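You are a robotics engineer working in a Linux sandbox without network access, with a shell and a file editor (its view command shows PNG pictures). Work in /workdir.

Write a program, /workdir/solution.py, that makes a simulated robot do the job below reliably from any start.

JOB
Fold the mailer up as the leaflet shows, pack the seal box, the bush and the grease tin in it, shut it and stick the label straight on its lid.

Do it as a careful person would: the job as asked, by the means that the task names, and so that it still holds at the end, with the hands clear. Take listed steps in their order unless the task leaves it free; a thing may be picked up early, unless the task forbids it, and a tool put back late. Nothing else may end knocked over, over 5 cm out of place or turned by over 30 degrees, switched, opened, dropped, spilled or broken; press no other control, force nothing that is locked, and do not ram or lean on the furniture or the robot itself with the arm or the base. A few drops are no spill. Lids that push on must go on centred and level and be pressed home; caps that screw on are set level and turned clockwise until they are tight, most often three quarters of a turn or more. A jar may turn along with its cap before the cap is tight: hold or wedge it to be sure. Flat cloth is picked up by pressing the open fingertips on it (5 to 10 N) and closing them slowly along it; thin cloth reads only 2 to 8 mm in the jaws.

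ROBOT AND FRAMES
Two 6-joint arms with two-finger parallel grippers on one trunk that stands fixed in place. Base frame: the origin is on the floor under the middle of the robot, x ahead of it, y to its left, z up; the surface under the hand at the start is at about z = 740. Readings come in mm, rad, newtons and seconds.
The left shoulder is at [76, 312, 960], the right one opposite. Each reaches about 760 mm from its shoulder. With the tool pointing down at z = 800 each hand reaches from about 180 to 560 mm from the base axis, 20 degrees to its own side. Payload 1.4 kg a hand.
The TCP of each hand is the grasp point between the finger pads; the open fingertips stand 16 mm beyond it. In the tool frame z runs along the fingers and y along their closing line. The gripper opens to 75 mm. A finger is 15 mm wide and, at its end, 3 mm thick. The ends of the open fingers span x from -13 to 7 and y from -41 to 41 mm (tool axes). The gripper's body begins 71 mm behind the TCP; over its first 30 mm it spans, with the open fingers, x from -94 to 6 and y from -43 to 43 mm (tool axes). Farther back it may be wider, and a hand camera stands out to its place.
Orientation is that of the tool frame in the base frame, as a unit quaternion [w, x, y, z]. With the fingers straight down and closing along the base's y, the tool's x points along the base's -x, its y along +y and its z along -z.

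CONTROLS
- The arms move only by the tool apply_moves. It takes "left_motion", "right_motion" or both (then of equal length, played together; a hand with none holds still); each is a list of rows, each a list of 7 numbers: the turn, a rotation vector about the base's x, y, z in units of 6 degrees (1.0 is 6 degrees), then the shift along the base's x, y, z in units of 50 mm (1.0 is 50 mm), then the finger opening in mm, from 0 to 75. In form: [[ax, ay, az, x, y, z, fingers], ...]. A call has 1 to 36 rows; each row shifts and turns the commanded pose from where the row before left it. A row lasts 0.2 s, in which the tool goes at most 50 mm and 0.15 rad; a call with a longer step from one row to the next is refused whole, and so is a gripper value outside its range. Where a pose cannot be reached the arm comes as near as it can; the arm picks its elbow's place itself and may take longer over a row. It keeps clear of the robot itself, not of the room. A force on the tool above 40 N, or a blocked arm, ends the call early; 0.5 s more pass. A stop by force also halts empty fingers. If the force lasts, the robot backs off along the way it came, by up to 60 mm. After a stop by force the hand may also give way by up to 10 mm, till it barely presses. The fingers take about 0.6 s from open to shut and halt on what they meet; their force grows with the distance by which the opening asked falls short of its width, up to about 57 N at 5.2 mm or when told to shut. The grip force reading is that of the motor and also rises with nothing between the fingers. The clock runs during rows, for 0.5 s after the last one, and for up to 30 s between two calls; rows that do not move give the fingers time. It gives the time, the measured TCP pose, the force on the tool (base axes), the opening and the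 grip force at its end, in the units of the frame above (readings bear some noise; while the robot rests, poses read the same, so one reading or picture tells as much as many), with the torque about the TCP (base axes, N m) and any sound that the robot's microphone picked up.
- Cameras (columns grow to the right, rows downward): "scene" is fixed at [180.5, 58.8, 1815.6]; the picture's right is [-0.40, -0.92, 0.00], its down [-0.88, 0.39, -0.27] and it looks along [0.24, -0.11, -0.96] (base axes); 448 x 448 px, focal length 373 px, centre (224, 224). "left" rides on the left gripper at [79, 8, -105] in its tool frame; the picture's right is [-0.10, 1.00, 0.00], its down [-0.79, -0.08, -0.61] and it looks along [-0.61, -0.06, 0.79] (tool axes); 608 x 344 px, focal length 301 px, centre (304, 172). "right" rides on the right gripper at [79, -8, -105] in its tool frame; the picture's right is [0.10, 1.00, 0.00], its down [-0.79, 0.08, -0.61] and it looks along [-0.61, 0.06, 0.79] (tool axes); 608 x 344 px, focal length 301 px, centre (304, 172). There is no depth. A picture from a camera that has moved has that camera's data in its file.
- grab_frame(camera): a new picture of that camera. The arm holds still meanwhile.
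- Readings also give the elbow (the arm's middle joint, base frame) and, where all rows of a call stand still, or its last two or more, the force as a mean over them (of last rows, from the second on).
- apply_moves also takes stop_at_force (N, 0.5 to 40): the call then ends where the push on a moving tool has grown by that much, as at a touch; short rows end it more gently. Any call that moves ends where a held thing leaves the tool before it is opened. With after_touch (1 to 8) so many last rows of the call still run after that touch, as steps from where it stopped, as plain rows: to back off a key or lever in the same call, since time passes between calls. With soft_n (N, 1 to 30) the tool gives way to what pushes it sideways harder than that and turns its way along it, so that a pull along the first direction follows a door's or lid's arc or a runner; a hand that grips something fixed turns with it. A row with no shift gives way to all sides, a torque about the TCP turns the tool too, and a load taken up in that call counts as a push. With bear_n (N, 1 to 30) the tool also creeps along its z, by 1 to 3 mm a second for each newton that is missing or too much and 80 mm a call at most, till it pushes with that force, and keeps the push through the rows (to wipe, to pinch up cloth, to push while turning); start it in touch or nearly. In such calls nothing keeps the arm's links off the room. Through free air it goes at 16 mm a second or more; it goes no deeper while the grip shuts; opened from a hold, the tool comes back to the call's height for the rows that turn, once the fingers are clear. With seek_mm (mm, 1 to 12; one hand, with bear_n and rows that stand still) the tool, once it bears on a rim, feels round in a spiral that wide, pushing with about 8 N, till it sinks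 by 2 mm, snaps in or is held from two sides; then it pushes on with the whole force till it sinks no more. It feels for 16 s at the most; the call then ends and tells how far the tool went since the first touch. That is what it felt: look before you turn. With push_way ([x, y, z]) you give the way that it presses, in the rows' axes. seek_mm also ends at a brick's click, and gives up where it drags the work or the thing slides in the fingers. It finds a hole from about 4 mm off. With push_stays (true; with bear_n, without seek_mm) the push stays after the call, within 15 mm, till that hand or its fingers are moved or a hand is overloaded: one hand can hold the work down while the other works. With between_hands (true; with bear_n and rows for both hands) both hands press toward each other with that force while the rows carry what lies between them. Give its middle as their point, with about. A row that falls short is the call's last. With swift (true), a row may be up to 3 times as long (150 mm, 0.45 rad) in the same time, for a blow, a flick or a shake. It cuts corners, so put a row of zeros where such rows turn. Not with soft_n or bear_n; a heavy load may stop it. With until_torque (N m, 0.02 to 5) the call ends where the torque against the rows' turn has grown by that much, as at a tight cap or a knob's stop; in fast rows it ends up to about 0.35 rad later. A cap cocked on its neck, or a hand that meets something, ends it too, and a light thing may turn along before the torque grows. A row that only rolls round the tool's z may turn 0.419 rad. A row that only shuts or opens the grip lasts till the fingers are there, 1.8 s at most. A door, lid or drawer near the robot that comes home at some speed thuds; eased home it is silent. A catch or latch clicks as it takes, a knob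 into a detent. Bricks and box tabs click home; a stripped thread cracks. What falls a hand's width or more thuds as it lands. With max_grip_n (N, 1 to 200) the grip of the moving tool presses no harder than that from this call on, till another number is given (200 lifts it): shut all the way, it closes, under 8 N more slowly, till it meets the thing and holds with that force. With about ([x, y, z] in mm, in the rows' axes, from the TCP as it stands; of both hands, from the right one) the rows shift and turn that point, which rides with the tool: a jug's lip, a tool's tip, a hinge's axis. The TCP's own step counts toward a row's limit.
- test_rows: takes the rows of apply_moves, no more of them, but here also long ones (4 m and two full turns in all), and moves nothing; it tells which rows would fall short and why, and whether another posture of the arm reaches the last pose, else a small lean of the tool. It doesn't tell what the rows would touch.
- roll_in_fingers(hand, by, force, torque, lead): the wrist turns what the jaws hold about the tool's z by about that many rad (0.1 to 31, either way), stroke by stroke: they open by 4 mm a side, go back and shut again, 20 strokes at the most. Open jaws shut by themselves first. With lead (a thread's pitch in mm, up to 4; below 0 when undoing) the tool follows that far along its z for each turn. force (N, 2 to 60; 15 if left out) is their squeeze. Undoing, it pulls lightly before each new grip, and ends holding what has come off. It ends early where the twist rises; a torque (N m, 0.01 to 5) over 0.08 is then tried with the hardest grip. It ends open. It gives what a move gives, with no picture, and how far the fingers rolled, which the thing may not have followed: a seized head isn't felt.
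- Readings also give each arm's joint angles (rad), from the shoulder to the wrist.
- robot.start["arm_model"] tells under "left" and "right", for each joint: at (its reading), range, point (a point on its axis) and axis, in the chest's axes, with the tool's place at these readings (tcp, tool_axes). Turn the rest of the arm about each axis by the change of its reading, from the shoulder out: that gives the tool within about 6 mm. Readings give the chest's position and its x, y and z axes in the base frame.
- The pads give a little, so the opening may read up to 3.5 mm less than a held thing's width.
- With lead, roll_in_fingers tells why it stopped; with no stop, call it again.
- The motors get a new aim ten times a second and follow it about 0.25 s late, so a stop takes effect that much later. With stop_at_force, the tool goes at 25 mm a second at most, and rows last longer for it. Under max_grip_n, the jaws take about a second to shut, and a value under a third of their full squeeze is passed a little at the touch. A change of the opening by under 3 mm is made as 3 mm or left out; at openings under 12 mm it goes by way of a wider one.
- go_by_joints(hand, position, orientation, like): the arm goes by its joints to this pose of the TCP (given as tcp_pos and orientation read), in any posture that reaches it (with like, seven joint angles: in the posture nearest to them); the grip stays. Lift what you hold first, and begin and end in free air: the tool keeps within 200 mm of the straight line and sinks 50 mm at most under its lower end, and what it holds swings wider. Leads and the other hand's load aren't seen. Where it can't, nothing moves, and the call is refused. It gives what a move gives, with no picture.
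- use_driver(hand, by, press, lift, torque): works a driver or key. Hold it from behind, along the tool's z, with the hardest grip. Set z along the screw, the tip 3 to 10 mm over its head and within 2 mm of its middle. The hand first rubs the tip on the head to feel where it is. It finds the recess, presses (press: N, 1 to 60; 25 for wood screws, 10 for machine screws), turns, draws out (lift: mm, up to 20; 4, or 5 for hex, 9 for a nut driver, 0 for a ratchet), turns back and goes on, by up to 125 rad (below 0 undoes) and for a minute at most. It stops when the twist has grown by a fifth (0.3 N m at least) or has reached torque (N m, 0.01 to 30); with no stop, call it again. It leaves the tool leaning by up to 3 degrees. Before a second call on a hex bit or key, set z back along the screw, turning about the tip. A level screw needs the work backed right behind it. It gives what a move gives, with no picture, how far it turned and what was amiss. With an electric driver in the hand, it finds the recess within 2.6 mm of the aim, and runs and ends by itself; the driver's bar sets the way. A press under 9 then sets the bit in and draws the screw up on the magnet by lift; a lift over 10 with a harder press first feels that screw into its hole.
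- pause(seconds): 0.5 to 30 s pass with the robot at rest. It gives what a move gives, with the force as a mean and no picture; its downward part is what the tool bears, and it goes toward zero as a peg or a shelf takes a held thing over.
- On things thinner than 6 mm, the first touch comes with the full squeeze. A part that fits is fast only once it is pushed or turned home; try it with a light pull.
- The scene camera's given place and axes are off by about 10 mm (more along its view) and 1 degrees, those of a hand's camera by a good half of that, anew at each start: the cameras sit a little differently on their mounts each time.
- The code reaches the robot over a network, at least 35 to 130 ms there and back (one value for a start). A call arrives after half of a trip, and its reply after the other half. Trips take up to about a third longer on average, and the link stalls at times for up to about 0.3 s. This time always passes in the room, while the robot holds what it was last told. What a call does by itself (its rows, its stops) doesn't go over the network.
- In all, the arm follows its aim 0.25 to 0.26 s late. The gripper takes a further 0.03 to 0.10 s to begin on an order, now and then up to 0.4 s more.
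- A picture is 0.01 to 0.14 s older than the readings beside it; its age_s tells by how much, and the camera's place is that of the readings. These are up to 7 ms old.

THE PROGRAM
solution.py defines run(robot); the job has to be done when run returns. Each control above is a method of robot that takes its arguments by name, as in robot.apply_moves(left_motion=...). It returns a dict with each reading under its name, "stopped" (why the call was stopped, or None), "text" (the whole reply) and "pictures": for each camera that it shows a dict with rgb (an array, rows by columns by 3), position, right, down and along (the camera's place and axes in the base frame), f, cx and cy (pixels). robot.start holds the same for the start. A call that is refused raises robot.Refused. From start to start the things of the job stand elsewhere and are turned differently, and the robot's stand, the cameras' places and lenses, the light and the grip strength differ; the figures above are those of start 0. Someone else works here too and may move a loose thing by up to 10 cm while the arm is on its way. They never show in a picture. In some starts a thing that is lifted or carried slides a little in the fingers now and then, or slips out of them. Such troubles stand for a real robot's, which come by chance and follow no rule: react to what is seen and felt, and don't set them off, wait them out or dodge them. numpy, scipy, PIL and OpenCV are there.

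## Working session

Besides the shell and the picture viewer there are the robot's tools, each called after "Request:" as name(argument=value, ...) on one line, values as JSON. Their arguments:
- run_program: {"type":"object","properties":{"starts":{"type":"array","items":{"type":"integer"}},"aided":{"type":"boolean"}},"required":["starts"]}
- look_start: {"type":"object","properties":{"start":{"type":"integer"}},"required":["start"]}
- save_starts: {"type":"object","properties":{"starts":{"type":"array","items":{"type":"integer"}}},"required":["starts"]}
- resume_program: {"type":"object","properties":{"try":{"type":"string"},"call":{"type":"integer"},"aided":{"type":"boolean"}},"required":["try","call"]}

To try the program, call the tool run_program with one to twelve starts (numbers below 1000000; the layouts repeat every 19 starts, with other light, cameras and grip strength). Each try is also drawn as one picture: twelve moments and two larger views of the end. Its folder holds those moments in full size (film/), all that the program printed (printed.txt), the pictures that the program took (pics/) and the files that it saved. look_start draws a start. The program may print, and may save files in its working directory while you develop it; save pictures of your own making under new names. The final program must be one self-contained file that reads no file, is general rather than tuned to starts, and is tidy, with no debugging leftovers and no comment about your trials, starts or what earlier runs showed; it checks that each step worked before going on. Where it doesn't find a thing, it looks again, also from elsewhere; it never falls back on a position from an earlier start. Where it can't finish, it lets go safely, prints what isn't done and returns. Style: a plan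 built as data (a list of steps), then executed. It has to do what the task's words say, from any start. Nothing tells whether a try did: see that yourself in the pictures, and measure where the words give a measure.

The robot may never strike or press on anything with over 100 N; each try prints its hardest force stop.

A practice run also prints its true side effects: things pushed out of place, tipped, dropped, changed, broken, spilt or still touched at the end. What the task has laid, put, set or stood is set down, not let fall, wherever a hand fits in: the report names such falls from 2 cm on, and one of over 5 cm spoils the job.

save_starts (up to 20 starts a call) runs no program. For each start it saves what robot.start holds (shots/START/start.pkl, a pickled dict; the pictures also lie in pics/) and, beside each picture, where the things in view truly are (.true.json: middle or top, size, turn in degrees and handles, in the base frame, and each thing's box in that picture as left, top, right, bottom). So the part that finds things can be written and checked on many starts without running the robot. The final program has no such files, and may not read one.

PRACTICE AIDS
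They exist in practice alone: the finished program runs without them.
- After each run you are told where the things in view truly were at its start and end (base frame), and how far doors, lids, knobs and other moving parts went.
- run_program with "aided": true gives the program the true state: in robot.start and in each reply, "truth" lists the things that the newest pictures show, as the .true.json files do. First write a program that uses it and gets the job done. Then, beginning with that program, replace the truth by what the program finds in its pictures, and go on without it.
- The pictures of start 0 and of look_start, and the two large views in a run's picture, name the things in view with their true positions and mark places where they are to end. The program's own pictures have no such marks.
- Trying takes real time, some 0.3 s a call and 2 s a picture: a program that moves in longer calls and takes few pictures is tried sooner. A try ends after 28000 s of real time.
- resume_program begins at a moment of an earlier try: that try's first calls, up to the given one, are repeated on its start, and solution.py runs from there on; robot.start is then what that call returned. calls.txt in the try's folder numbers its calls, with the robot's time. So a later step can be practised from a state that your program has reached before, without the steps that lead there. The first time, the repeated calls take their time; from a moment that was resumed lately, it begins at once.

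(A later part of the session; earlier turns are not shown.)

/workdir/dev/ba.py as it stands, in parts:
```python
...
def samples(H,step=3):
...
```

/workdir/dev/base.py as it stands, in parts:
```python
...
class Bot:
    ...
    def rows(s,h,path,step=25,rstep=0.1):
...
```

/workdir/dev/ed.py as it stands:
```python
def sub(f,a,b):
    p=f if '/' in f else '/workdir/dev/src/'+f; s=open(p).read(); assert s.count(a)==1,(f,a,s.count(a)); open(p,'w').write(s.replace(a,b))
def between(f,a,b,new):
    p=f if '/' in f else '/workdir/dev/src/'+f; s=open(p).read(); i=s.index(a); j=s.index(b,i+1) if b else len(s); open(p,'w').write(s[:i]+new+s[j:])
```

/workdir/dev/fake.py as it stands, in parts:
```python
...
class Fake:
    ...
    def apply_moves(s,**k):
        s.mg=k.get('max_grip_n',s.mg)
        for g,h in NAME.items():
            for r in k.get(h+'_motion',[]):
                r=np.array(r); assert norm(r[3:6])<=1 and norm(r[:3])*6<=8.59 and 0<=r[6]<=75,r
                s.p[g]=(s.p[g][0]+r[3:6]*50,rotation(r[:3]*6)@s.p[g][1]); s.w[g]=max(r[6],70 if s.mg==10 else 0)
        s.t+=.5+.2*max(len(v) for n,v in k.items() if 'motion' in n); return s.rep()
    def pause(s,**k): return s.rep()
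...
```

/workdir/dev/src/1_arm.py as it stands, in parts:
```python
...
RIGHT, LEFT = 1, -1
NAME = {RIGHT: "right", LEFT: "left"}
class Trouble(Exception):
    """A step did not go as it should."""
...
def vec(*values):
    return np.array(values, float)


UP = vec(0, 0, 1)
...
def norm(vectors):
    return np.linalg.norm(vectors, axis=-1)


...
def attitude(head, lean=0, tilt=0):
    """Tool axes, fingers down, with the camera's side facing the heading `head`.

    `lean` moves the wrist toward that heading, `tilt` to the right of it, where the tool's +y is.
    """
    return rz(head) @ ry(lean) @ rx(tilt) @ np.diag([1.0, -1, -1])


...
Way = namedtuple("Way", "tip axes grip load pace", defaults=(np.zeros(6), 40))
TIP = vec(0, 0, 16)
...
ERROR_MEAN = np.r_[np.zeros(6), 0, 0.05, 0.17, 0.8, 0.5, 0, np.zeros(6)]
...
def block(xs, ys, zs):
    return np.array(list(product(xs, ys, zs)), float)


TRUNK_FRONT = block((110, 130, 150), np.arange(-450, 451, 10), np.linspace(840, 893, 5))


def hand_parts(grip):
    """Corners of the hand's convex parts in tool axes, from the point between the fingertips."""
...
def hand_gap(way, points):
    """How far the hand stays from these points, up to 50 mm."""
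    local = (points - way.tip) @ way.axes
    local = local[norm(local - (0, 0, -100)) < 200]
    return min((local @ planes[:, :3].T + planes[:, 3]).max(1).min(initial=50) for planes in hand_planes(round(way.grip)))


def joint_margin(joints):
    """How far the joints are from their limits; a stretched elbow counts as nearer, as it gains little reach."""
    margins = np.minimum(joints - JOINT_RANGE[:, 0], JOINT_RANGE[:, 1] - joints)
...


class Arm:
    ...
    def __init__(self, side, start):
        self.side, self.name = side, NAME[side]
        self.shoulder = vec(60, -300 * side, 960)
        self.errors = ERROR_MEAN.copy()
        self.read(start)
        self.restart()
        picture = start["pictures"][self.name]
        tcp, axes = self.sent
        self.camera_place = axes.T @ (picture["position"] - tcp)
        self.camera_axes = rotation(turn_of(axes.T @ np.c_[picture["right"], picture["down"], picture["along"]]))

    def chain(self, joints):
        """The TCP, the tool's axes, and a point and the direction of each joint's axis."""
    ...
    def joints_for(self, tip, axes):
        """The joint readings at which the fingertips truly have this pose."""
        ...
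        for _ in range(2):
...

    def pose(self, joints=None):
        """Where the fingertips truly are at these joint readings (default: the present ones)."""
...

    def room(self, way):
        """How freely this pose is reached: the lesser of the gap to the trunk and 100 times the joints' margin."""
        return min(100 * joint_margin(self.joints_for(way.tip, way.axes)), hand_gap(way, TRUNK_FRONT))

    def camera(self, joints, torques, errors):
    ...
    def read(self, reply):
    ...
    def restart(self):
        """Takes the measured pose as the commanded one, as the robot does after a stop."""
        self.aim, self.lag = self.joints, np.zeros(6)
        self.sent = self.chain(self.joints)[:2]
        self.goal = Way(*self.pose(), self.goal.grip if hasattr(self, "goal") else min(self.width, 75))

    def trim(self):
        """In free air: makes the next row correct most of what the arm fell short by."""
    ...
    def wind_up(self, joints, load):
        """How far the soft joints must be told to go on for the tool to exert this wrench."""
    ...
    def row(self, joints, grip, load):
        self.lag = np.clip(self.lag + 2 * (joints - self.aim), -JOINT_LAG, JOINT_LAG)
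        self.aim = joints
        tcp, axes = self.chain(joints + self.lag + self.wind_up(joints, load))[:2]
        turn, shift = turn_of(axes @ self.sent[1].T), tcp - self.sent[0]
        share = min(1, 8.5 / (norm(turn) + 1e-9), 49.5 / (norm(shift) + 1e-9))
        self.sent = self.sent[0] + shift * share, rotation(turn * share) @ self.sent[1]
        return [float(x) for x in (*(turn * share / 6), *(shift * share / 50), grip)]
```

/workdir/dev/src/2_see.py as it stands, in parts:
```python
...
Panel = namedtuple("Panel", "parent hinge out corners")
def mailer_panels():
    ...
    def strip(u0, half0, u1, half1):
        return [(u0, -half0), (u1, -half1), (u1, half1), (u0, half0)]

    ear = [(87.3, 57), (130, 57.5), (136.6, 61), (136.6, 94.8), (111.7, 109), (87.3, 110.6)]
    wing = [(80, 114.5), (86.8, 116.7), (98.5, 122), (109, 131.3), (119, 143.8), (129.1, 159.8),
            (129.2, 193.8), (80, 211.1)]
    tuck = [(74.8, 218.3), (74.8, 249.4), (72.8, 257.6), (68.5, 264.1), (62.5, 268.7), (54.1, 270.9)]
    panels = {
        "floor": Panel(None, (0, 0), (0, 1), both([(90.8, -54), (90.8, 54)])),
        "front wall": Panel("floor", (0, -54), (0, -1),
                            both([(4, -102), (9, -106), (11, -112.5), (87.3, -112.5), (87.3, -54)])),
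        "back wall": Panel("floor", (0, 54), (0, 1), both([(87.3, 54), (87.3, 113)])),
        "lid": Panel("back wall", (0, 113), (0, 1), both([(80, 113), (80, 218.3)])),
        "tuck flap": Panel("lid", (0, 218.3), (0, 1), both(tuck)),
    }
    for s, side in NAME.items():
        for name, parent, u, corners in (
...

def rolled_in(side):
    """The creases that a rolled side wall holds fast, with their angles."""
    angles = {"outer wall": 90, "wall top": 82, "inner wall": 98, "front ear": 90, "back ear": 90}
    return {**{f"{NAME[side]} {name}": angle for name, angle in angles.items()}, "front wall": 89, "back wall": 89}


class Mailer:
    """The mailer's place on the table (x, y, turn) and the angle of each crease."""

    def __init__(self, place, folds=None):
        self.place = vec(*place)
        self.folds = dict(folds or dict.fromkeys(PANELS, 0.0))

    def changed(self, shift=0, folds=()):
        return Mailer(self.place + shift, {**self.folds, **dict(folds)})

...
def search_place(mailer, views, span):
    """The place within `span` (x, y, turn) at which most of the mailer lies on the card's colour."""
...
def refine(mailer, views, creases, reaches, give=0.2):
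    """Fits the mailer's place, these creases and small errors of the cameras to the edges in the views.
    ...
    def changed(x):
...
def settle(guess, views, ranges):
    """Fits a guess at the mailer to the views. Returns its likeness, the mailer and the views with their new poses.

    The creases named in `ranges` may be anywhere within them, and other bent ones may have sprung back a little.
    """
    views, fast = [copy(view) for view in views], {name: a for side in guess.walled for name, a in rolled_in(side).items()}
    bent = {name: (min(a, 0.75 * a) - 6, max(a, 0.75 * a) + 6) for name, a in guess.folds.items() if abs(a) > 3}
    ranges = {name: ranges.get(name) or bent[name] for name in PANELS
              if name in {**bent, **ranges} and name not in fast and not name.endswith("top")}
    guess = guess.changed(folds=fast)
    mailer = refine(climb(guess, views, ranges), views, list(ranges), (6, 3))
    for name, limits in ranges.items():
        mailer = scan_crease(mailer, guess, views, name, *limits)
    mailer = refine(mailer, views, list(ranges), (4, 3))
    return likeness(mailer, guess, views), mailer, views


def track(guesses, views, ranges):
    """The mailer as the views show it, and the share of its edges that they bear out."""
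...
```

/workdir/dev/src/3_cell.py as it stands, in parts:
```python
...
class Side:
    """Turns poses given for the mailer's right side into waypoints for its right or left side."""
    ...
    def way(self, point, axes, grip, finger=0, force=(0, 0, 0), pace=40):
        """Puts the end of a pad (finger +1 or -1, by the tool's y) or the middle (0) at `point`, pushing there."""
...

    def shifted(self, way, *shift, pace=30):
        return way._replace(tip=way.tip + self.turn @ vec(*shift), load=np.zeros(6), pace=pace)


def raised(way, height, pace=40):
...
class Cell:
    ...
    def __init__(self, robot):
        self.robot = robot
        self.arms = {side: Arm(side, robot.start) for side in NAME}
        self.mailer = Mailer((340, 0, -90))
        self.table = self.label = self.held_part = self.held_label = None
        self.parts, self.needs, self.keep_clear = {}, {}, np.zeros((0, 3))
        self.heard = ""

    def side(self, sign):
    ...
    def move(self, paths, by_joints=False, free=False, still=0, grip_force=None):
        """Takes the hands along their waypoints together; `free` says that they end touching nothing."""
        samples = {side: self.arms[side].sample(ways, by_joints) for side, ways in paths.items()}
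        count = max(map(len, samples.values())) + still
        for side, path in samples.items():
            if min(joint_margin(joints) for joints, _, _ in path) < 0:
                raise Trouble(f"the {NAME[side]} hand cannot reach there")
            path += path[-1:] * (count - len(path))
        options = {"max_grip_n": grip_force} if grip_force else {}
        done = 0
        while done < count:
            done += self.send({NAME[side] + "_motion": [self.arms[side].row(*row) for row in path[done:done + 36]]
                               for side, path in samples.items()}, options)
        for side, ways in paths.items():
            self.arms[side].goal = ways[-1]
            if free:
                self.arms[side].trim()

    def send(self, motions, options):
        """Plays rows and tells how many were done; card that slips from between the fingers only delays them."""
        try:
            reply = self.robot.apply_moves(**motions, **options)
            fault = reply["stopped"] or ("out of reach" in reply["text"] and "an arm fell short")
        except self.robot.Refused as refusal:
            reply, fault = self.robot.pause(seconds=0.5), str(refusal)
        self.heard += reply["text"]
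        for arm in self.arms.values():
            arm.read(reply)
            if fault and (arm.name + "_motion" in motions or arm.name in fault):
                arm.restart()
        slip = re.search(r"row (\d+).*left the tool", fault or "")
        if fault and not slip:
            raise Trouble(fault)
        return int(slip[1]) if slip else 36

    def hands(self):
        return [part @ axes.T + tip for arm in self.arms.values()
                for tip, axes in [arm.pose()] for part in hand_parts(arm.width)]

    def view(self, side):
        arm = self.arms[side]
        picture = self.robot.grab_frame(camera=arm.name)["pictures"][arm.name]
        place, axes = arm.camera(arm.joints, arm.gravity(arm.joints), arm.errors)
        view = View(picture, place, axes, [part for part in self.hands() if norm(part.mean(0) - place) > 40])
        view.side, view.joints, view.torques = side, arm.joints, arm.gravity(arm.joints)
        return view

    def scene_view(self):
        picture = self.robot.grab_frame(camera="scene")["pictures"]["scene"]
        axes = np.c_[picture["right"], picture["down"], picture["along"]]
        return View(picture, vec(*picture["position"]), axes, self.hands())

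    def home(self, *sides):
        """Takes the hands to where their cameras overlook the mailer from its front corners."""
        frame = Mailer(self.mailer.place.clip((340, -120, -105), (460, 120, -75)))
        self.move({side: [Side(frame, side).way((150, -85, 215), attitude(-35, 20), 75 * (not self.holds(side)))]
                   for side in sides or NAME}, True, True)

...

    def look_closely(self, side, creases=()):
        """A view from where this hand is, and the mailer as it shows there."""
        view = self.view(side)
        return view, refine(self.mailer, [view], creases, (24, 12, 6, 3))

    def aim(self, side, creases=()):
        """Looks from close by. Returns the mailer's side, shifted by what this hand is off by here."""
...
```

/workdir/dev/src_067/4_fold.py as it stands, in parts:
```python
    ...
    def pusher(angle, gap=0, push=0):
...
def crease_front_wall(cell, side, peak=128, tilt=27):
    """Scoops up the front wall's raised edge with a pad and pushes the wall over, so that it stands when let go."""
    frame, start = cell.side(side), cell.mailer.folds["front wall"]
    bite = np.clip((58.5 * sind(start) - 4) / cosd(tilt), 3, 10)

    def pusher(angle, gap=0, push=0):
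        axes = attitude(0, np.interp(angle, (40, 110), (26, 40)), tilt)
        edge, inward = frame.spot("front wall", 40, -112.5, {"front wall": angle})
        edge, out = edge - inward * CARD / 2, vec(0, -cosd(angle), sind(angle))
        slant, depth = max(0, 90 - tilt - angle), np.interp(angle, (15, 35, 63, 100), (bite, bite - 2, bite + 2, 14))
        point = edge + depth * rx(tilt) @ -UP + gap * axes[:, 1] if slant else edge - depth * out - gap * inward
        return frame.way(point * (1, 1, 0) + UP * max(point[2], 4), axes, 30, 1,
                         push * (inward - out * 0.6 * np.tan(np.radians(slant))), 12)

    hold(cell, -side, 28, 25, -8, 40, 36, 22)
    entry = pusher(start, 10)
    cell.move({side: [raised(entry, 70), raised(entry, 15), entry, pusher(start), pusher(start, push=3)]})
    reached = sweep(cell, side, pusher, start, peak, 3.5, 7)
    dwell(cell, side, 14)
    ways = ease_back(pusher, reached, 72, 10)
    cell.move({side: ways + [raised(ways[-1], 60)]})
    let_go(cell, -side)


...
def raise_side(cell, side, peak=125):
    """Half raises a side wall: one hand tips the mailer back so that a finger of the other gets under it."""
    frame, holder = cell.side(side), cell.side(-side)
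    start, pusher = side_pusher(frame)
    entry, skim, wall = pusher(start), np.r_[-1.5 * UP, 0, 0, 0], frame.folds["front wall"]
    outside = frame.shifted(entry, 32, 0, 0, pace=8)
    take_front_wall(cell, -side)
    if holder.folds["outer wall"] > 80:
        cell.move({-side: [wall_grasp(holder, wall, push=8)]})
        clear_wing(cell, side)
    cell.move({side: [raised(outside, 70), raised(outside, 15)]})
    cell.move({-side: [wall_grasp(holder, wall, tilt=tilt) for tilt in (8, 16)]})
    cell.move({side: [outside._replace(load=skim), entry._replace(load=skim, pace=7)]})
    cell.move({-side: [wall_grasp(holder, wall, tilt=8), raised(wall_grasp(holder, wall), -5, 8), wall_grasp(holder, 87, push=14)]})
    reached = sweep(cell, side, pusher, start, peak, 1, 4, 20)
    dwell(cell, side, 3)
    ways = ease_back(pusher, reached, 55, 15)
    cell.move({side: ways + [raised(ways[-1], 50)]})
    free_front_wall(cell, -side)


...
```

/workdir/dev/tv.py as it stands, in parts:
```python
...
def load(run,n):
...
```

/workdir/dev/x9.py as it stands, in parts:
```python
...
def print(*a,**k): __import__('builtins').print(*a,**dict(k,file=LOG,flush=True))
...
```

View /workdir/tmp/a.png

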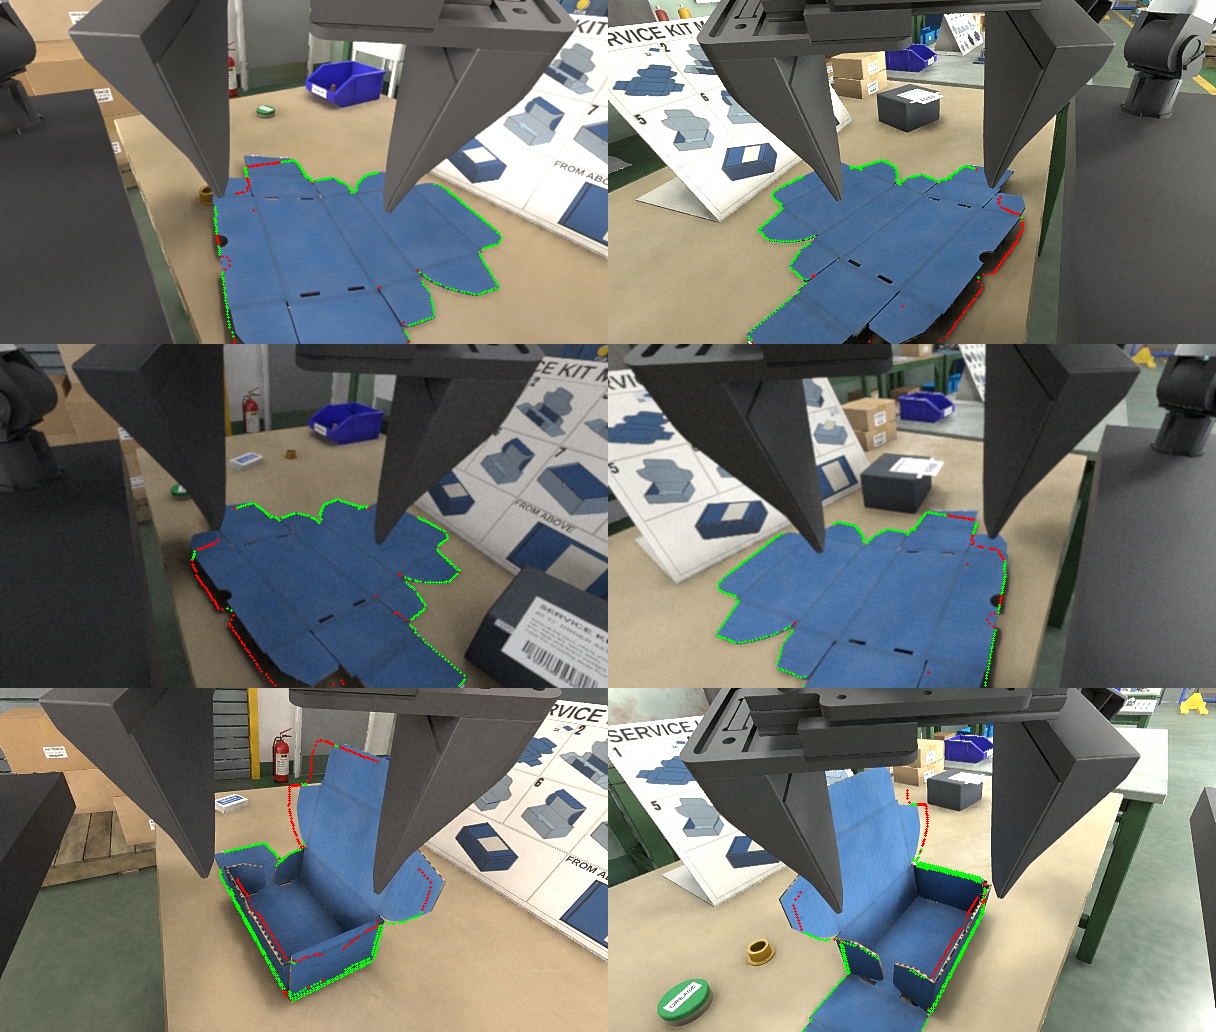

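```bash
cd /workdir && N=12 dev/lg.py 67 0:49:125 7:49:100; python3 - <<'E'
import pickle,glob
for r,ns in(('0',(97,98,99,106,107,108,119,120,121)),('7',(73,74,75,82,83,84,116,117,118))):
  for n in ns:
    try: T=pickle.load(open(f'/workdir/runs/067_start{r}/v/{n:03d}.pkl','rb'))['truth']
    except: continue
    m=T.get('mailer',{}); print(r,n,m.get('centre'),m.get('tilt'),{''.join(w[0] for w in k[7:].split()):round(t['now']) for k,t in T.items() if 'now' in t})
E
```

```text
#### 0 (22 lines)
=49 t=83 ready
60 aside seal box [555 316 172] [360 400 205]
71 aside grease tin [530 156 45] [520 420 205]
!! 78 [stopped in row 3 (left hand): held thing left tool
raised in [check_grip:949, move_aside:1628, move_aside:2225]
bend back wall up: bush is not in fingers
84 at [348 -16 -110] err [-1 1 0] sh 1.0 bw=/0
=84 t=164 bend back wall up FAILED
85 go (1,) [30, 20]
aim r [2 2 -1] 0.1
!! 94 [stopped in row 2 (right hand): force on tool passed its limit at 40 N
raised in [pinch_up:1082]
#### 7 
=49 t=82 ready
60 aside seal box [511 410 99] [420 500 205]
61 go (-1,) [22, 30]
aim l [-1 0 -2] 0.1
75 at [324 68 -78] err [-2 0 -1] sh 0.99 bw=/11
=75 t=150 bend back wall up ok
75 slide [329 69 -78] [342 80 -90]
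84 at [342 90 -81] err [-2 2 0] sh 0.89 fw=0/22 FIX
85 go (-1,) [16, 0]
95 at [339 91 -80] err [-1 0 -1] sh 0.95 bw=/38 rlw=/1 llw=/10
=95 t=193 lift back wall ok
96 go (-1,) [14, -1]
0 97 [347.0, -15.0, 742.0] 0 {'rfe': 0, 'lfe': 0, 'rwt': 0, 'riw': 0, 'row': 0, 'lwt': 0, 'low': 0, 'liw': 0, 'fw': 0, 'rbe': 1}
0 98 [347.0, -15.0, 742.0] 0 {'rfe': 0, 'lfe': 0, 'rwt': 0, 'riw': 0, 'row': 0, 'lwt': 0, 'low': 0, 'liw': 0, 'fw': 0, 'rbe': 1}
0 99 [347.0, -15.0, 742.0] 0 {'rfe': 0, 'lfe': 0, 'rwt': 0, 'riw': 0, 'row': 0, 'lwt': 0, 'low': 0, 'liw': 0, 'fw': 0, 'rbe': 1}
0 106 [340.0, 5.0, 754.0] 13 {'rfe': 0, 'lfe': 0, 'rwt': 0, 'riw': 0, 'row': 0, 'fw': 0, 'lwt': 0, 'low': 0, 'liw': 0, 'rbe': 1}
0 107 [340.0, 5.0, 754.0] 13 {'rfe': 0, 'lfe': 0, 'rwt': 0, 'riw': 0, 'row': 0, 'fw': 0, 'low': 0, 'lwt': 0, 'liw': 0, 'rbe': 1}
0 108 [340.0, 5.0, 754.0] 13 {'rfe': 0, 'lfe': 0, 'rwt': 0, 'riw': 0, 'row': 0, 'fw': 0, 'low': 0, 'lwt': 0, 'liw': 0, 'rbe': 1}
7 73 [324.0, 68.0, 742.0] 0 {'lfe': 0, 'rfe': 0, 'rwt': 0, 'lwt': 0, 'riw': 0, 'liw': 0, 'low': 0, 'row': 0, 'fw': 0, 'lbe': 1}
7 74 [324.0, 68.0, 742.0] 0 {'lfe': 0, 'rfe': 0, 'rwt': 0, 'lwt': 0, 'riw': 0, 'liw': 0, 'low': 0, 'row': 0, 'fw': 0, 'lbe': 1}
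7 75 [324.0, 68.0, 742.0] 0 {'lfe': 0, 'rfe': 0, 'rwt': 0, 'lwt': 0, 'riw': 0, 'liw': 0, 'low': 0, 'row': 0, 'fw': 0, 'lbe': 1}
7 82 [342.0, 90.0, 753.0] 12 {'rfe': 0, 'lfe': 0, 'lwt': 0, 'liw': 0, 'low': 0, 'rwt': 0, 'row': 0, 'riw': 0, 'fw': 0, 'lbe': 1}
7 83 [342.0, 90.0, 753.0] 12 {'rfe': 0, 'lfe': 0, 'lwt': 0, 'liw': 0, 'low': 0, 'rwt': 0, 'row': 0, 'riw': 0, 'fw': 0, 'lbe': 1}
7 84 [342.0, 90.0, 753.0] 12 {'rfe': 0, 'lfe': 0, 'lwt': 0, 'liw': 0, 'low': 0, 'rwt': 0, 'row': 0, 'riw': 0, 'fw': 0, 'lbe': 1}
7 116 [247.0, 6.0, 742.0] 0 {'llw': 11, 'lbe': 1, 'l': 1, 'tf': 0, 'rfe': 0, 'low': 0, 'lwt': 0, 'rwt': 0, 'riw': 0, 'liw': 0}
7 117 [247.0, 6.0, 742.0] 0 {'llw': 11, 'lbe': 1, 'l': 1, 'tf': 0, 'rfe': 0, 'low': 0, 'lwt': 0, 'rwt': 0, 'riw': 0, 'liw': 0}
7 118 [247.0, 6.0, 742.0] 0 {'llw': 11, 'lbe': 1, 'l': 1, 'tf': 0, 'rfe': 0, 'low': 0, 'lwt': 0, 'rwt': 0, 'riw': 0, 'liw': 0}
```

```bash
cd /workdir && grep -h "!!" runs/067_*/log.txt | sed -E 's/^ +!! [0-9]+ //; s/[0-9]+(\.[0-9]+)?/N/g' | cut -c1-190 | sort | uniq -c | sort -rn | head -24; cat dev/dryall.sh; wc -l dev/fake.py; sed -n 1,200p dev/fake.py | cut -c1-220
```

```text
    443 ['stops so far: N, the hardest at N N']
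     12 ['stops so far: N']
      6 ['the right forearm leant on something, up to N N']
      5 ["right hand out of reach, approached as far as the arm can: row N (row N: the arm would meet the robot's body; short by N mm and N rad)"]
      4 ['stops so far: N, the hardest at N N', 'stopped in row N (right hand): the force on the tool passed its limit at N N (the readings are from after the stop); the commanded pose is now the me
      4 ["left hand out of reach, approached as far as the arm can: row N (row N: the arm would meet the robot's body; short by N mm and N rad)", 'stops so far: N']
      3 ['heard: click, click']
      2 ['the right forearm leant on something, up to N N', 'stops so far: N, the hardest at N N']
      2 ['stopped in row N (right hand): the held thing left the tool; the commanded pose is now the measured one']
      1 ['the right forearm leant on something, up to N N', 'heard: click, click', 'stops so far: N, the hardest at N N']
      1 ['stops so far: N, the hardest at N N', 'stopped in row N (left hand): the force on the tool passed its limit at N N (the readings are from after the stop); the commanded pose is now the mea
      1 ['stops so far: N', 'stopped in row N (left hand): the arm was blocked (hand on something outside); the commanded pose is now the measured one']
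      1 ['stops so far: N', "stopped in row N (left hand): the arm was blocked (arm near the robot's body); the commanded pose is now the measured one"]
      1 ['stopped in row N (left hand): the held thing left the tool; the commanded pose is now the measured one']
      1 ['right hand out of reach, approached as far as the arm can: row N (row N: joint N at its end (N is at the shoulder); short by N mm and N rad)', 'stops so far: N']
      1 ["right hand out of reach, approached as far as the arm can: row N (row N: the arm can't take that pose from this posture; short by N mm and N rad)"]
      1 ["left hand out of reach, approached as far as the arm can: row N (row N: the arm would meet the robot's body; short by N mm and N rad)"]
      1 ["left hand out of reach, approached as far as the arm can: row N (row N: the arm would meet the robot's body; short by N mm and N rad)", 'stops so far: N', "stopped in row N (left hand): th
#!/bin/bash
cd /workdir; echo "$@" | tr ' ' '\n' | xargs -P2 -I{} sh -c 'python3 dev/fake.py {} > tmp/dry/{}.txt 2>&1'
for i in "$@"; do echo "$i slides $(grep -c ' slide \[' tmp/dry/$i.txt) aside $(grep -c ' aside ' tmp/dry/$i.txt) $(grep '==' tmp/dry/$i.txt | tail -1) rooms $(grep ' go [(]' tmp/dry/$i.txt | python3 -c "
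import sys,re
print(*[max(eval(l[l.rindex('['):])) for l in sys.stdin])")"; grep -v -e '==' -e ' go (' -e ' slide \[' -e ' aside ' -e '^--' -e 'dry ok' tmp/dry/$i.txt | cut -c1-${W:-200} | head -${N:-6}; done
33 dev/fake.py
"""dry run of solution.py against an ideal robot: reach, row limits, clearances"""
import sys,json
exec(compile(open('/workdir/solution.py').read(),'solution.py','exec'))
from scipy.spatial.transform import Rotation as Rot
class Refused(Exception): pass
class Fake:
    Refused=Refused
    def __init__(s,i):
        s.start=pickle.load(open(f'/workdir/shots/{i}/start.pkl','rb')); s.tr={}; s.i=i
        for c in('left','right','scene'):
            for t in json.load(open(f'/workdir/shots/{i}/pics/000_{c}.true.json'))['things']: s.tr[t['name']]=t
        s.k={g:Arm(g,s.start) for g in NAME}; s.p={g:a.sent for g,a in s.k.items()}; s.w={g:75 for g in NAME}; s.t=0
    def adopt(s,c): s.p={g:a.sent for g,a in c.arms.items()}
    def rep(s):
        r=dict(s.start); r['text']=''; r['truth']=[]; r['stopped']=None; r['t']=s.t
        for g,(p,R) in s.p.items():
            a=s.k[g].inverse(p,R); h=NAME[g]; r[h+'_tcp_pos']=p; r[h+'_joint angles']=[g*a[0],a[1],0,a[2]+np.pi/2,a[3],np.pi/2-g*a[4],g*a[5]]; r[h+'_gripper_width']=s.w[g]
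        return r
    mg=200
    def apply_moves(s,**k):
        s.mg=k.get('max_grip_n',s.mg)
        for g,h in NAME.items():
            for r in k.get(h+'_motion',[]):
                r=np.array(r); assert norm(r[3:6])<=1 and norm(r[:3])*6<=8.59 and 0<=r[6]<=75,r
                s.p[g]=(s.p[g][0]+r[3:6]*50,rotation(r[:3]*6)@s.p[g][1]); s.w[g]=max(r[6],70 if s.mg==10 else 0)
        s.t+=.5+.2*max(len(v) for n,v in k.items() if 'motion' in n); return s.rep()
    def pause(s,**k): return s.rep()
    def grab_frame(s,camera): return dict(pictures=s.start['pictures'],truth=[])
os.makedirs('/tmp/fake',exist_ok=True); os.chdir('/tmp/fake')
if os.path.exists('/workdir/dev/dry.py'): exec(open('/workdir/dev/dry.py').read())
for i in (eval(sys.argv[1]) if not sys.argv[1].isdigit() else [int(sys.argv[1])]):
    FAKE=Fake(i); print('--',i); run(FAKE)
print('dry ok')
```

```bash
cd /workdir && cat dev/dry.py | cut -c1-250; python3 - <<'E'
exec(open('/workdir/dev/ed.py').read())
# ---- arm
sub('1_arm.py','''        return min(100 * joint_margin(self.joints_for(way.tip, way.axes)), hand_gap(way, TRUNK_FRONT))
''','''        joints = self.joints_for(way.tip, way.axes)
        return min(100 * joint_margin(joints), 100 * joint_margin(joints + self.wind_up(joints, way.load)),
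                   hand_gap(way, TRUNK_FRONT), hand_gap(self.told(way), TRUNK_FRONT) - TRUNK_MARGIN)

    def told(self, way):
        """The pose that the robot is told for this waypoint, and which it keeps clear of its trunk."""
        joints = self.joints_for(way.tip, way.axes)
        tcp, axes = self.chain(joints + self.wind_up(joints, way.load))[:2]
        return Way(tcp + axes @ TIP, axes, way.grip)
''')
sub('1_arm.py','''np.linspace(840, 893, 5))
''','''np.linspace(840, 893, 5))
TRUNK_MARGIN = 10
''')
sub('1_arm.py','''        self.errors = ERROR_MEAN.copy()
''','''        self.errors, self.most_force = ERROR_MEAN.copy(), 30
''')
sub('1_arm.py','''        self.aim, self.lag = self.joints, np.zeros(6)
''','''        self.aim, self.lag, self.load = self.joints, np.zeros(6), np.zeros(6)
''')
sub('1_arm.py','''        self.aim = joints
        tcp, axes = self.chain(joints + self.lag + self.wind_up(joints, load))[:2]
''','''        self.aim, self.load = joints, load * min(1, self.most_force / (norm(load[:3]) + 1e-9))
        tcp, axes = self.chain(joints + self.lag + self.wind_up(joints, self.load))[:2]
''')
# ---- see
sub('2_see.py','"floor": Panel(None, (0, 0), (0, 1),','"floor": Panel(None, (0, 54), (0, -1),')
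between('2_see.py','def rolled_in(side):','class Mailer','''def rolled_in(side):
    """The creases that a rolled side wall holds fast, with their angles."""
    angles = {"outer wall": 90, "wall top": 82, "inner wall": 98, "front ear": 90, "back ear": 90}
    return {f"{NAME[side]} {name}": angle for name, angle in angles.items()}


''')
sub('2_see.py','''    """The mailer's place on the table (x, y, turn) and the angle of each crease."""''','''    """The mailer's place on the table (x, y, turn) and the angle of each crease; the floor's is its tilt backward."""''')
sub('2_see.py','''    mailer = refine(mailer, views, list(ranges), (4, 3))
''','''    mailer = refine(mailer, views, list(ranges), (4, 3))
    mailer = mailer.changed(folds={name: np.clip(mailer.folds[name], *limits) for name, limits in ranges.items()})
''')
# ---- cell
between('3_cell.py','        options = {"max_grip_n"','    def view(self','''        options = {"max_grip_n": grip_force} if grip_force else {}
        done = 0
        while done < count:
            done += self.play({side: path[done:done + 36] for side, path in samples.items()}, options)
        for side, ways in paths.items():
            self.arms[side].goal = ways[-1]
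            if free:
                self.arms[side].trim()

    def play(self, paths, options):
        """Plays samples and tells how many were done.

        Card that slips from between the fingers only delays them, and a hand that presses too hard presses anew with less.
        """
        fault = self.send({NAME[side] + "_motion": [self.arms[side].row(*row) for row in path]
                           for side, path in paths.items()}, options)
        if not fault:
            return 36
        stop = re.search(r"row (\\d+) \\((\\w+) hand\\).*(left the tool|passed its limit)", fault)
        done, overloaded = int(stop[1]) if stop else 0, {}
        for side, arm in self.arms.items():
            if stop and stop[2] == arm.name and "limit" in stop[3]:
                overloaded[side] = paths[side][:done][-1] if side in paths else (arm.aim, arm.goal.grip, arm.load)
            if side in paths or arm.name in fault:
                arm.restart()
        for side, (joints, grip, load) in overloaded.items():
            self.arms[side].most_force = 0.75 * min(self.arms[side].most_force, norm(load[:3]))
            if self.arms[side].most_force < 7:
                raise Trouble(fault)
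            self.play({side: [(joints, grip, load * share) for share in np.linspace(0, 1, 8)]}, options)
        if not stop:
            raise Trouble(fault)
        return done

    def send(self, motions, options):
        """Gives the robot these rows. Returns what went wrong, if anything did."""
        try:
            reply = self.robot.apply_moves(**motions, **options)
            fault = reply["stopped"] or ("out of reach" in reply["text"] and "an arm fell short")
        except self.robot.Refused as refusal:
            reply, fault = self.robot.pause(seconds=0.5), str(refusal)
        self.clicks += reply["text"].count("click")
        for arm in self.arms.values():
            arm.read(reply)
        return fault

    def hands(self):
        return [part @ axes.T + tip for arm in self.arms.values()
                for tip, axes in [arm.pose()] for part in hand_parts(arm.width)]

''')
sub('3_cell.py','''        self.heard = ""
''','''        self.clicks, self.latched = 0, set()
''')
sub('3_cell.py','[part for part in self.hands() if norm(part.mean(0) - place) > 40])','[part for part in self.hands() if norm(part.mean(0) - place) > 40] + [TRUNK])')
sub('3_cell.py','axes, self.hands())','axes, self.hands() + [TRUNK])')
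sub('1_arm.py','TRUNK_FRONT = block(','TRUNK = block((0, 150), (-450, 450), (840, 893))\nTRUNK_FRONT = block(')
between('3_cell.py','    def home(self','    def look_closely','''    def overlook(self, point, axes):
        """Takes both hands to a pose over the mailer's sides."""
        frame = Mailer(self.mailer.place.clip((340, -120, -105), (460, 120, -75)))
        self.move({side: [Side(frame, side).way(point, axes, 75 * (not self.holds(side)))] for side in NAME}, True, True)

    def home(self):
        self.overlook((150, -85, 215), attitude(-35, 20))
        for arm in self.arms.values():
            arm.most_force = 30

    def holds(self, side):
        return bool(self.held_label and side == RIGHT or self.held_part and side == self.held_part[0])

    def look(self, creases=(), shift=0):
        """Finds the mailer anew. It may have been shifted by this much and its creases turned to these angles, or not."""
        self.home()
        views = [self.view(side) for side in NAME]
        self.overlook((150, -15, 215), attitude(0, 22))
        views += [self.view(side) for side in NAME]
        old = self.mailer.folds
        ranges = {name: (min(old[name], angle) - 15, max(old[name] + 6, angle + 15)) for name, angle in dict(creases).items()}
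        guesses = [self.mailer.changed(shift, creases)] + [self.mailer] * bool(creases or np.any(shift))
        guesses += [guess.changed(folds={"floor": guess.folds["back wall"]})
                    for guess in guesses if 3 < guess.folds["back wall"] < 25]
        mailer, share = track(guesses, views, ranges)
        if share < 0.75:
            wide = views + [self.scene_view()]
            mailer, share = track(guesses + [search_place(guess, wide, (120, 120, 30)) for guess in guesses], views, ranges)
        if share < 0.4:
            raise Trouble("the mailer is not to be made out")
        self.mailer = mailer.changed(folds={"floor": 0})

''')
# ---- fold
sub('4_fold.py','''    entry = pusher(start, 10)
    cell.move({side: [raised(entry, 70), raised(entry, 15), entry, pusher(start), pusher(start, push=3)]})
''','''    cell.move({side: [raised(pusher(start, 12), 70), raised(pusher(start, 12), 18, 20)]}, still=1)
    frame = cell.aim(side)
    entry, touch = pusher(start, 12), pusher(start)
    cell.move({side: [entry._replace(pace=6), frame.pushing(entry, 0, 0, -1.5), frame.pushing(touch, 0, 0, -1.5),
                      frame.pushing(touch, 0, 4, -1), frame.pushing(touch, 0, 4, 0), pusher(start, push=3.5)]})
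''')
sub('3_cell.py','''    def shifted(self''','''    def pushing(self, way, *force):
        return way._replace(load=np.r_[self.turn @ vec(*force), 0, 0, 0], pace=6)

    def shifted(self''')
sub('4_fold.py','''    cell.move({side: [outside._replace(load=skim), entry._replace(load=skim, pace=7)]})''','''    cell.move({side: [frame.pushing(way, 0, 0, -1.5) for way in (outside, entry)]})''')
sub('4_fold.py','''    entry, skim, wall = pusher(start), np.r_[-1.5 * UP, 0, 0, 0], frame.folds["front wall"]
    outside = frame.shifted(entry, 32, 0, 0, pace=8)''','''    entry, wall = pusher(start), frame.folds["front wall"]
    outside = frame.shifted(entry, 32, 0, 0)''')
E
grep -n "heard" dev/src/*.py dev/*.py | cut -c1-140
```

```text
def search_place(m,*a):
    t=FAKE.tr['mailer']; return Mailer((*t['centre'][:2],t['yaw']))
def locate_camera(m,v): return np.eye(6)
def locate_fingers(a,v): return np.zeros((0,3)),np.zeros((0,2)),np.zeros((0,2))
from scipy.spatial import ConvexHull
def _inside(parts,P,m=0):
    d=np.full(len(P),1e9)
    for part in parts:
        E=ConvexHull(part).equations; d=np.minimum(d,(P@E[:,:3].T+E[:,3]).max(1))
    return d
def _dense(parts): return np.concatenate([(p[:,None]+(p-p[:,None])*k).reshape(-1,3) for p in parts for k in(0,.25,.5)])
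def tube(a,b,r):
    d=unit(b-a); x=unit(np.cross(d,(.3,.5,.8))); y=np.cross(d,x); return np.array([e+r*(x*cosd(k)+y*sind(k)) for e in(a,b) for k in range(0,360,60)])
def links(arm,q):
    _,R,P,D=arm.chain(q); o=D[4]*np.sign(D[4]@(P[4]-P[2])+1e-9) if 0 else D[4]
    return [tube(P[4]-30*o,P[4]+88*o,32),tube(P[3],P[4],36),tube(P[2]+(P[3]-P[2])*.2,P[3],36)]
_mv=_move
def _move(cell,paths,by_joints=False,*a,**k):
    import inspect
    who=[f for f in inspect.stack() if f.function not in('_move','traced','<module>')][:2]; who='/'.join(f'{f.function}:{f.lineno}' for f in who)
    S={s:cell.arms[s].sample(w,by_joints) for s,w in paths.items()}; n=max(map(len,S.values())); surf=cell.mailer.surface(6); lab=RASTER[::6,::6][RASTER[::6,::6]>=0]; names=list(PANELS); out={}
    def note(k,v,lim,i):
        if v<lim and v<out.get(k,(1e9,))[0]: out[k]=(round(float(v),2 if 'joint' in k else None),f'{i+1}/{n}')
    for i in range(n):
        H={}
        for s,a_ in cell.arms.items():
            q,g,_=S[s][min(i,len(S[s])-1)] if s in S else (a_.aim,a_.goal.grip,0); t,R=a_.pose(q); H[s]=[p@R.T+t for p in hand_parts(g)]+links(a_,q)
            if s not in S: continue
            h=NAME[s][0]; m=np.minimum(q-JOINT_RANGE[:,0],JOINT_RANGE[:,1]-q); note(f'{h} joint{m.argmin()}',m.min(),.06,i); P=_dense(H[s])
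            note(h+' table',P[:,2].min()-TABLE,-1.5,i); note(h+' slab',np.maximum(P[:,0]-150,np.maximum(P[:,2]-893,840-P[:,2])).min(),12,i)
            for tag,parts,lim in(('finger',H[s][:4],-1),('body',H[s][4:],6)):
                d=_inside(parts,surf); note(f'{h} {tag} {short(names[lab[d.argmin()]])}',d.min(),lim,i)
        PN=['f+t','f+r','f-t','f-r','body','wrist','cam','motor','link','fore']
        d=[(_inside([p],_dense(H[-g])).min(),NAME[g][0]+PN[k]) for g in NAME for k,p in enumerate(H[g])]; note('hands '+min(d)[1],min(d)[0],15,i)
    if out: print('  ',who,out)
    _mv(cell,paths,by_joints,*a,**k)
def _cg(cell,side,name): cell.arms[side].width=PARTS[name].width-1
Cell.check_grip=_cg
def _pl(k): t=FAKE.tr[k]; return vec(*t['centre'][:2],t['yaw'])
def spot_label(v,*a): return _pl('label')
def spot_part(k,v):
    c=CELL[0]
    return _pl(k) if c.table is None else c.parts.get(k,c.mailer.place)
def refine(m,*a,**k): return m
def fit_label(*a): return np.zeros(3),1
def fit_errors(*a): return 0
def _tinit(s,views,loose):
    import glob
    s.shape=np.array([150,280,60]); solid=np.zeros(s.shape,bool); p=_pl('label'); e,f=ROOM[FAKE.i%19]; s.edge=vec(0,e); my=_pl('mailer')[1]
    solid[:11,50:231,20:32]=True; solid[s.cells(block(np.arange(-62,63,3),np.arange(-25,100,3),np.arange(0,76,5))@rz(p[2]).T+(*p[:2],TABLE))]=True
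    X,Y,Z=np.indices(s.shape)*5; solid|=(Z<np.maximum(77,1.5*(X+100-f)))&(X+100>f)&(abs(Y-700-my)<260)
    s.gaps=(distance_transform_edt(~solid)*5).clip(0,99).astype('u1')
Table.__init__=_tinit
ROOM=pickle.load(open('/workdir/dev/room.pkl','rb'))
dev/src/4_fold.py:291:    axes, clicks = attitude(-90, 28), cell.heard.count("click")
dev/src/4_fold.py:303:        if cell.heard.count("click") > clicks:
dev/harness.py:40:    os.makedirs('st',exist_ok=True); cell.heard=''; pickle.dump(freeze({k:v for k,v in cell.__dict__.items() if k!='robot'
dev/x3.py:28:    say([l for l in c.heard.split('\n') if not l.startswith(('left_','right_','t:','chest','left j','right j'))][-5:])
dev/x9.py:18:    STEP[0]=steps[0]; r=_attempt(c,steps); save(c,steps[0].title+' '+('ok' if r else 'FAILED')+' click'*('click' in c.heard)); 
```

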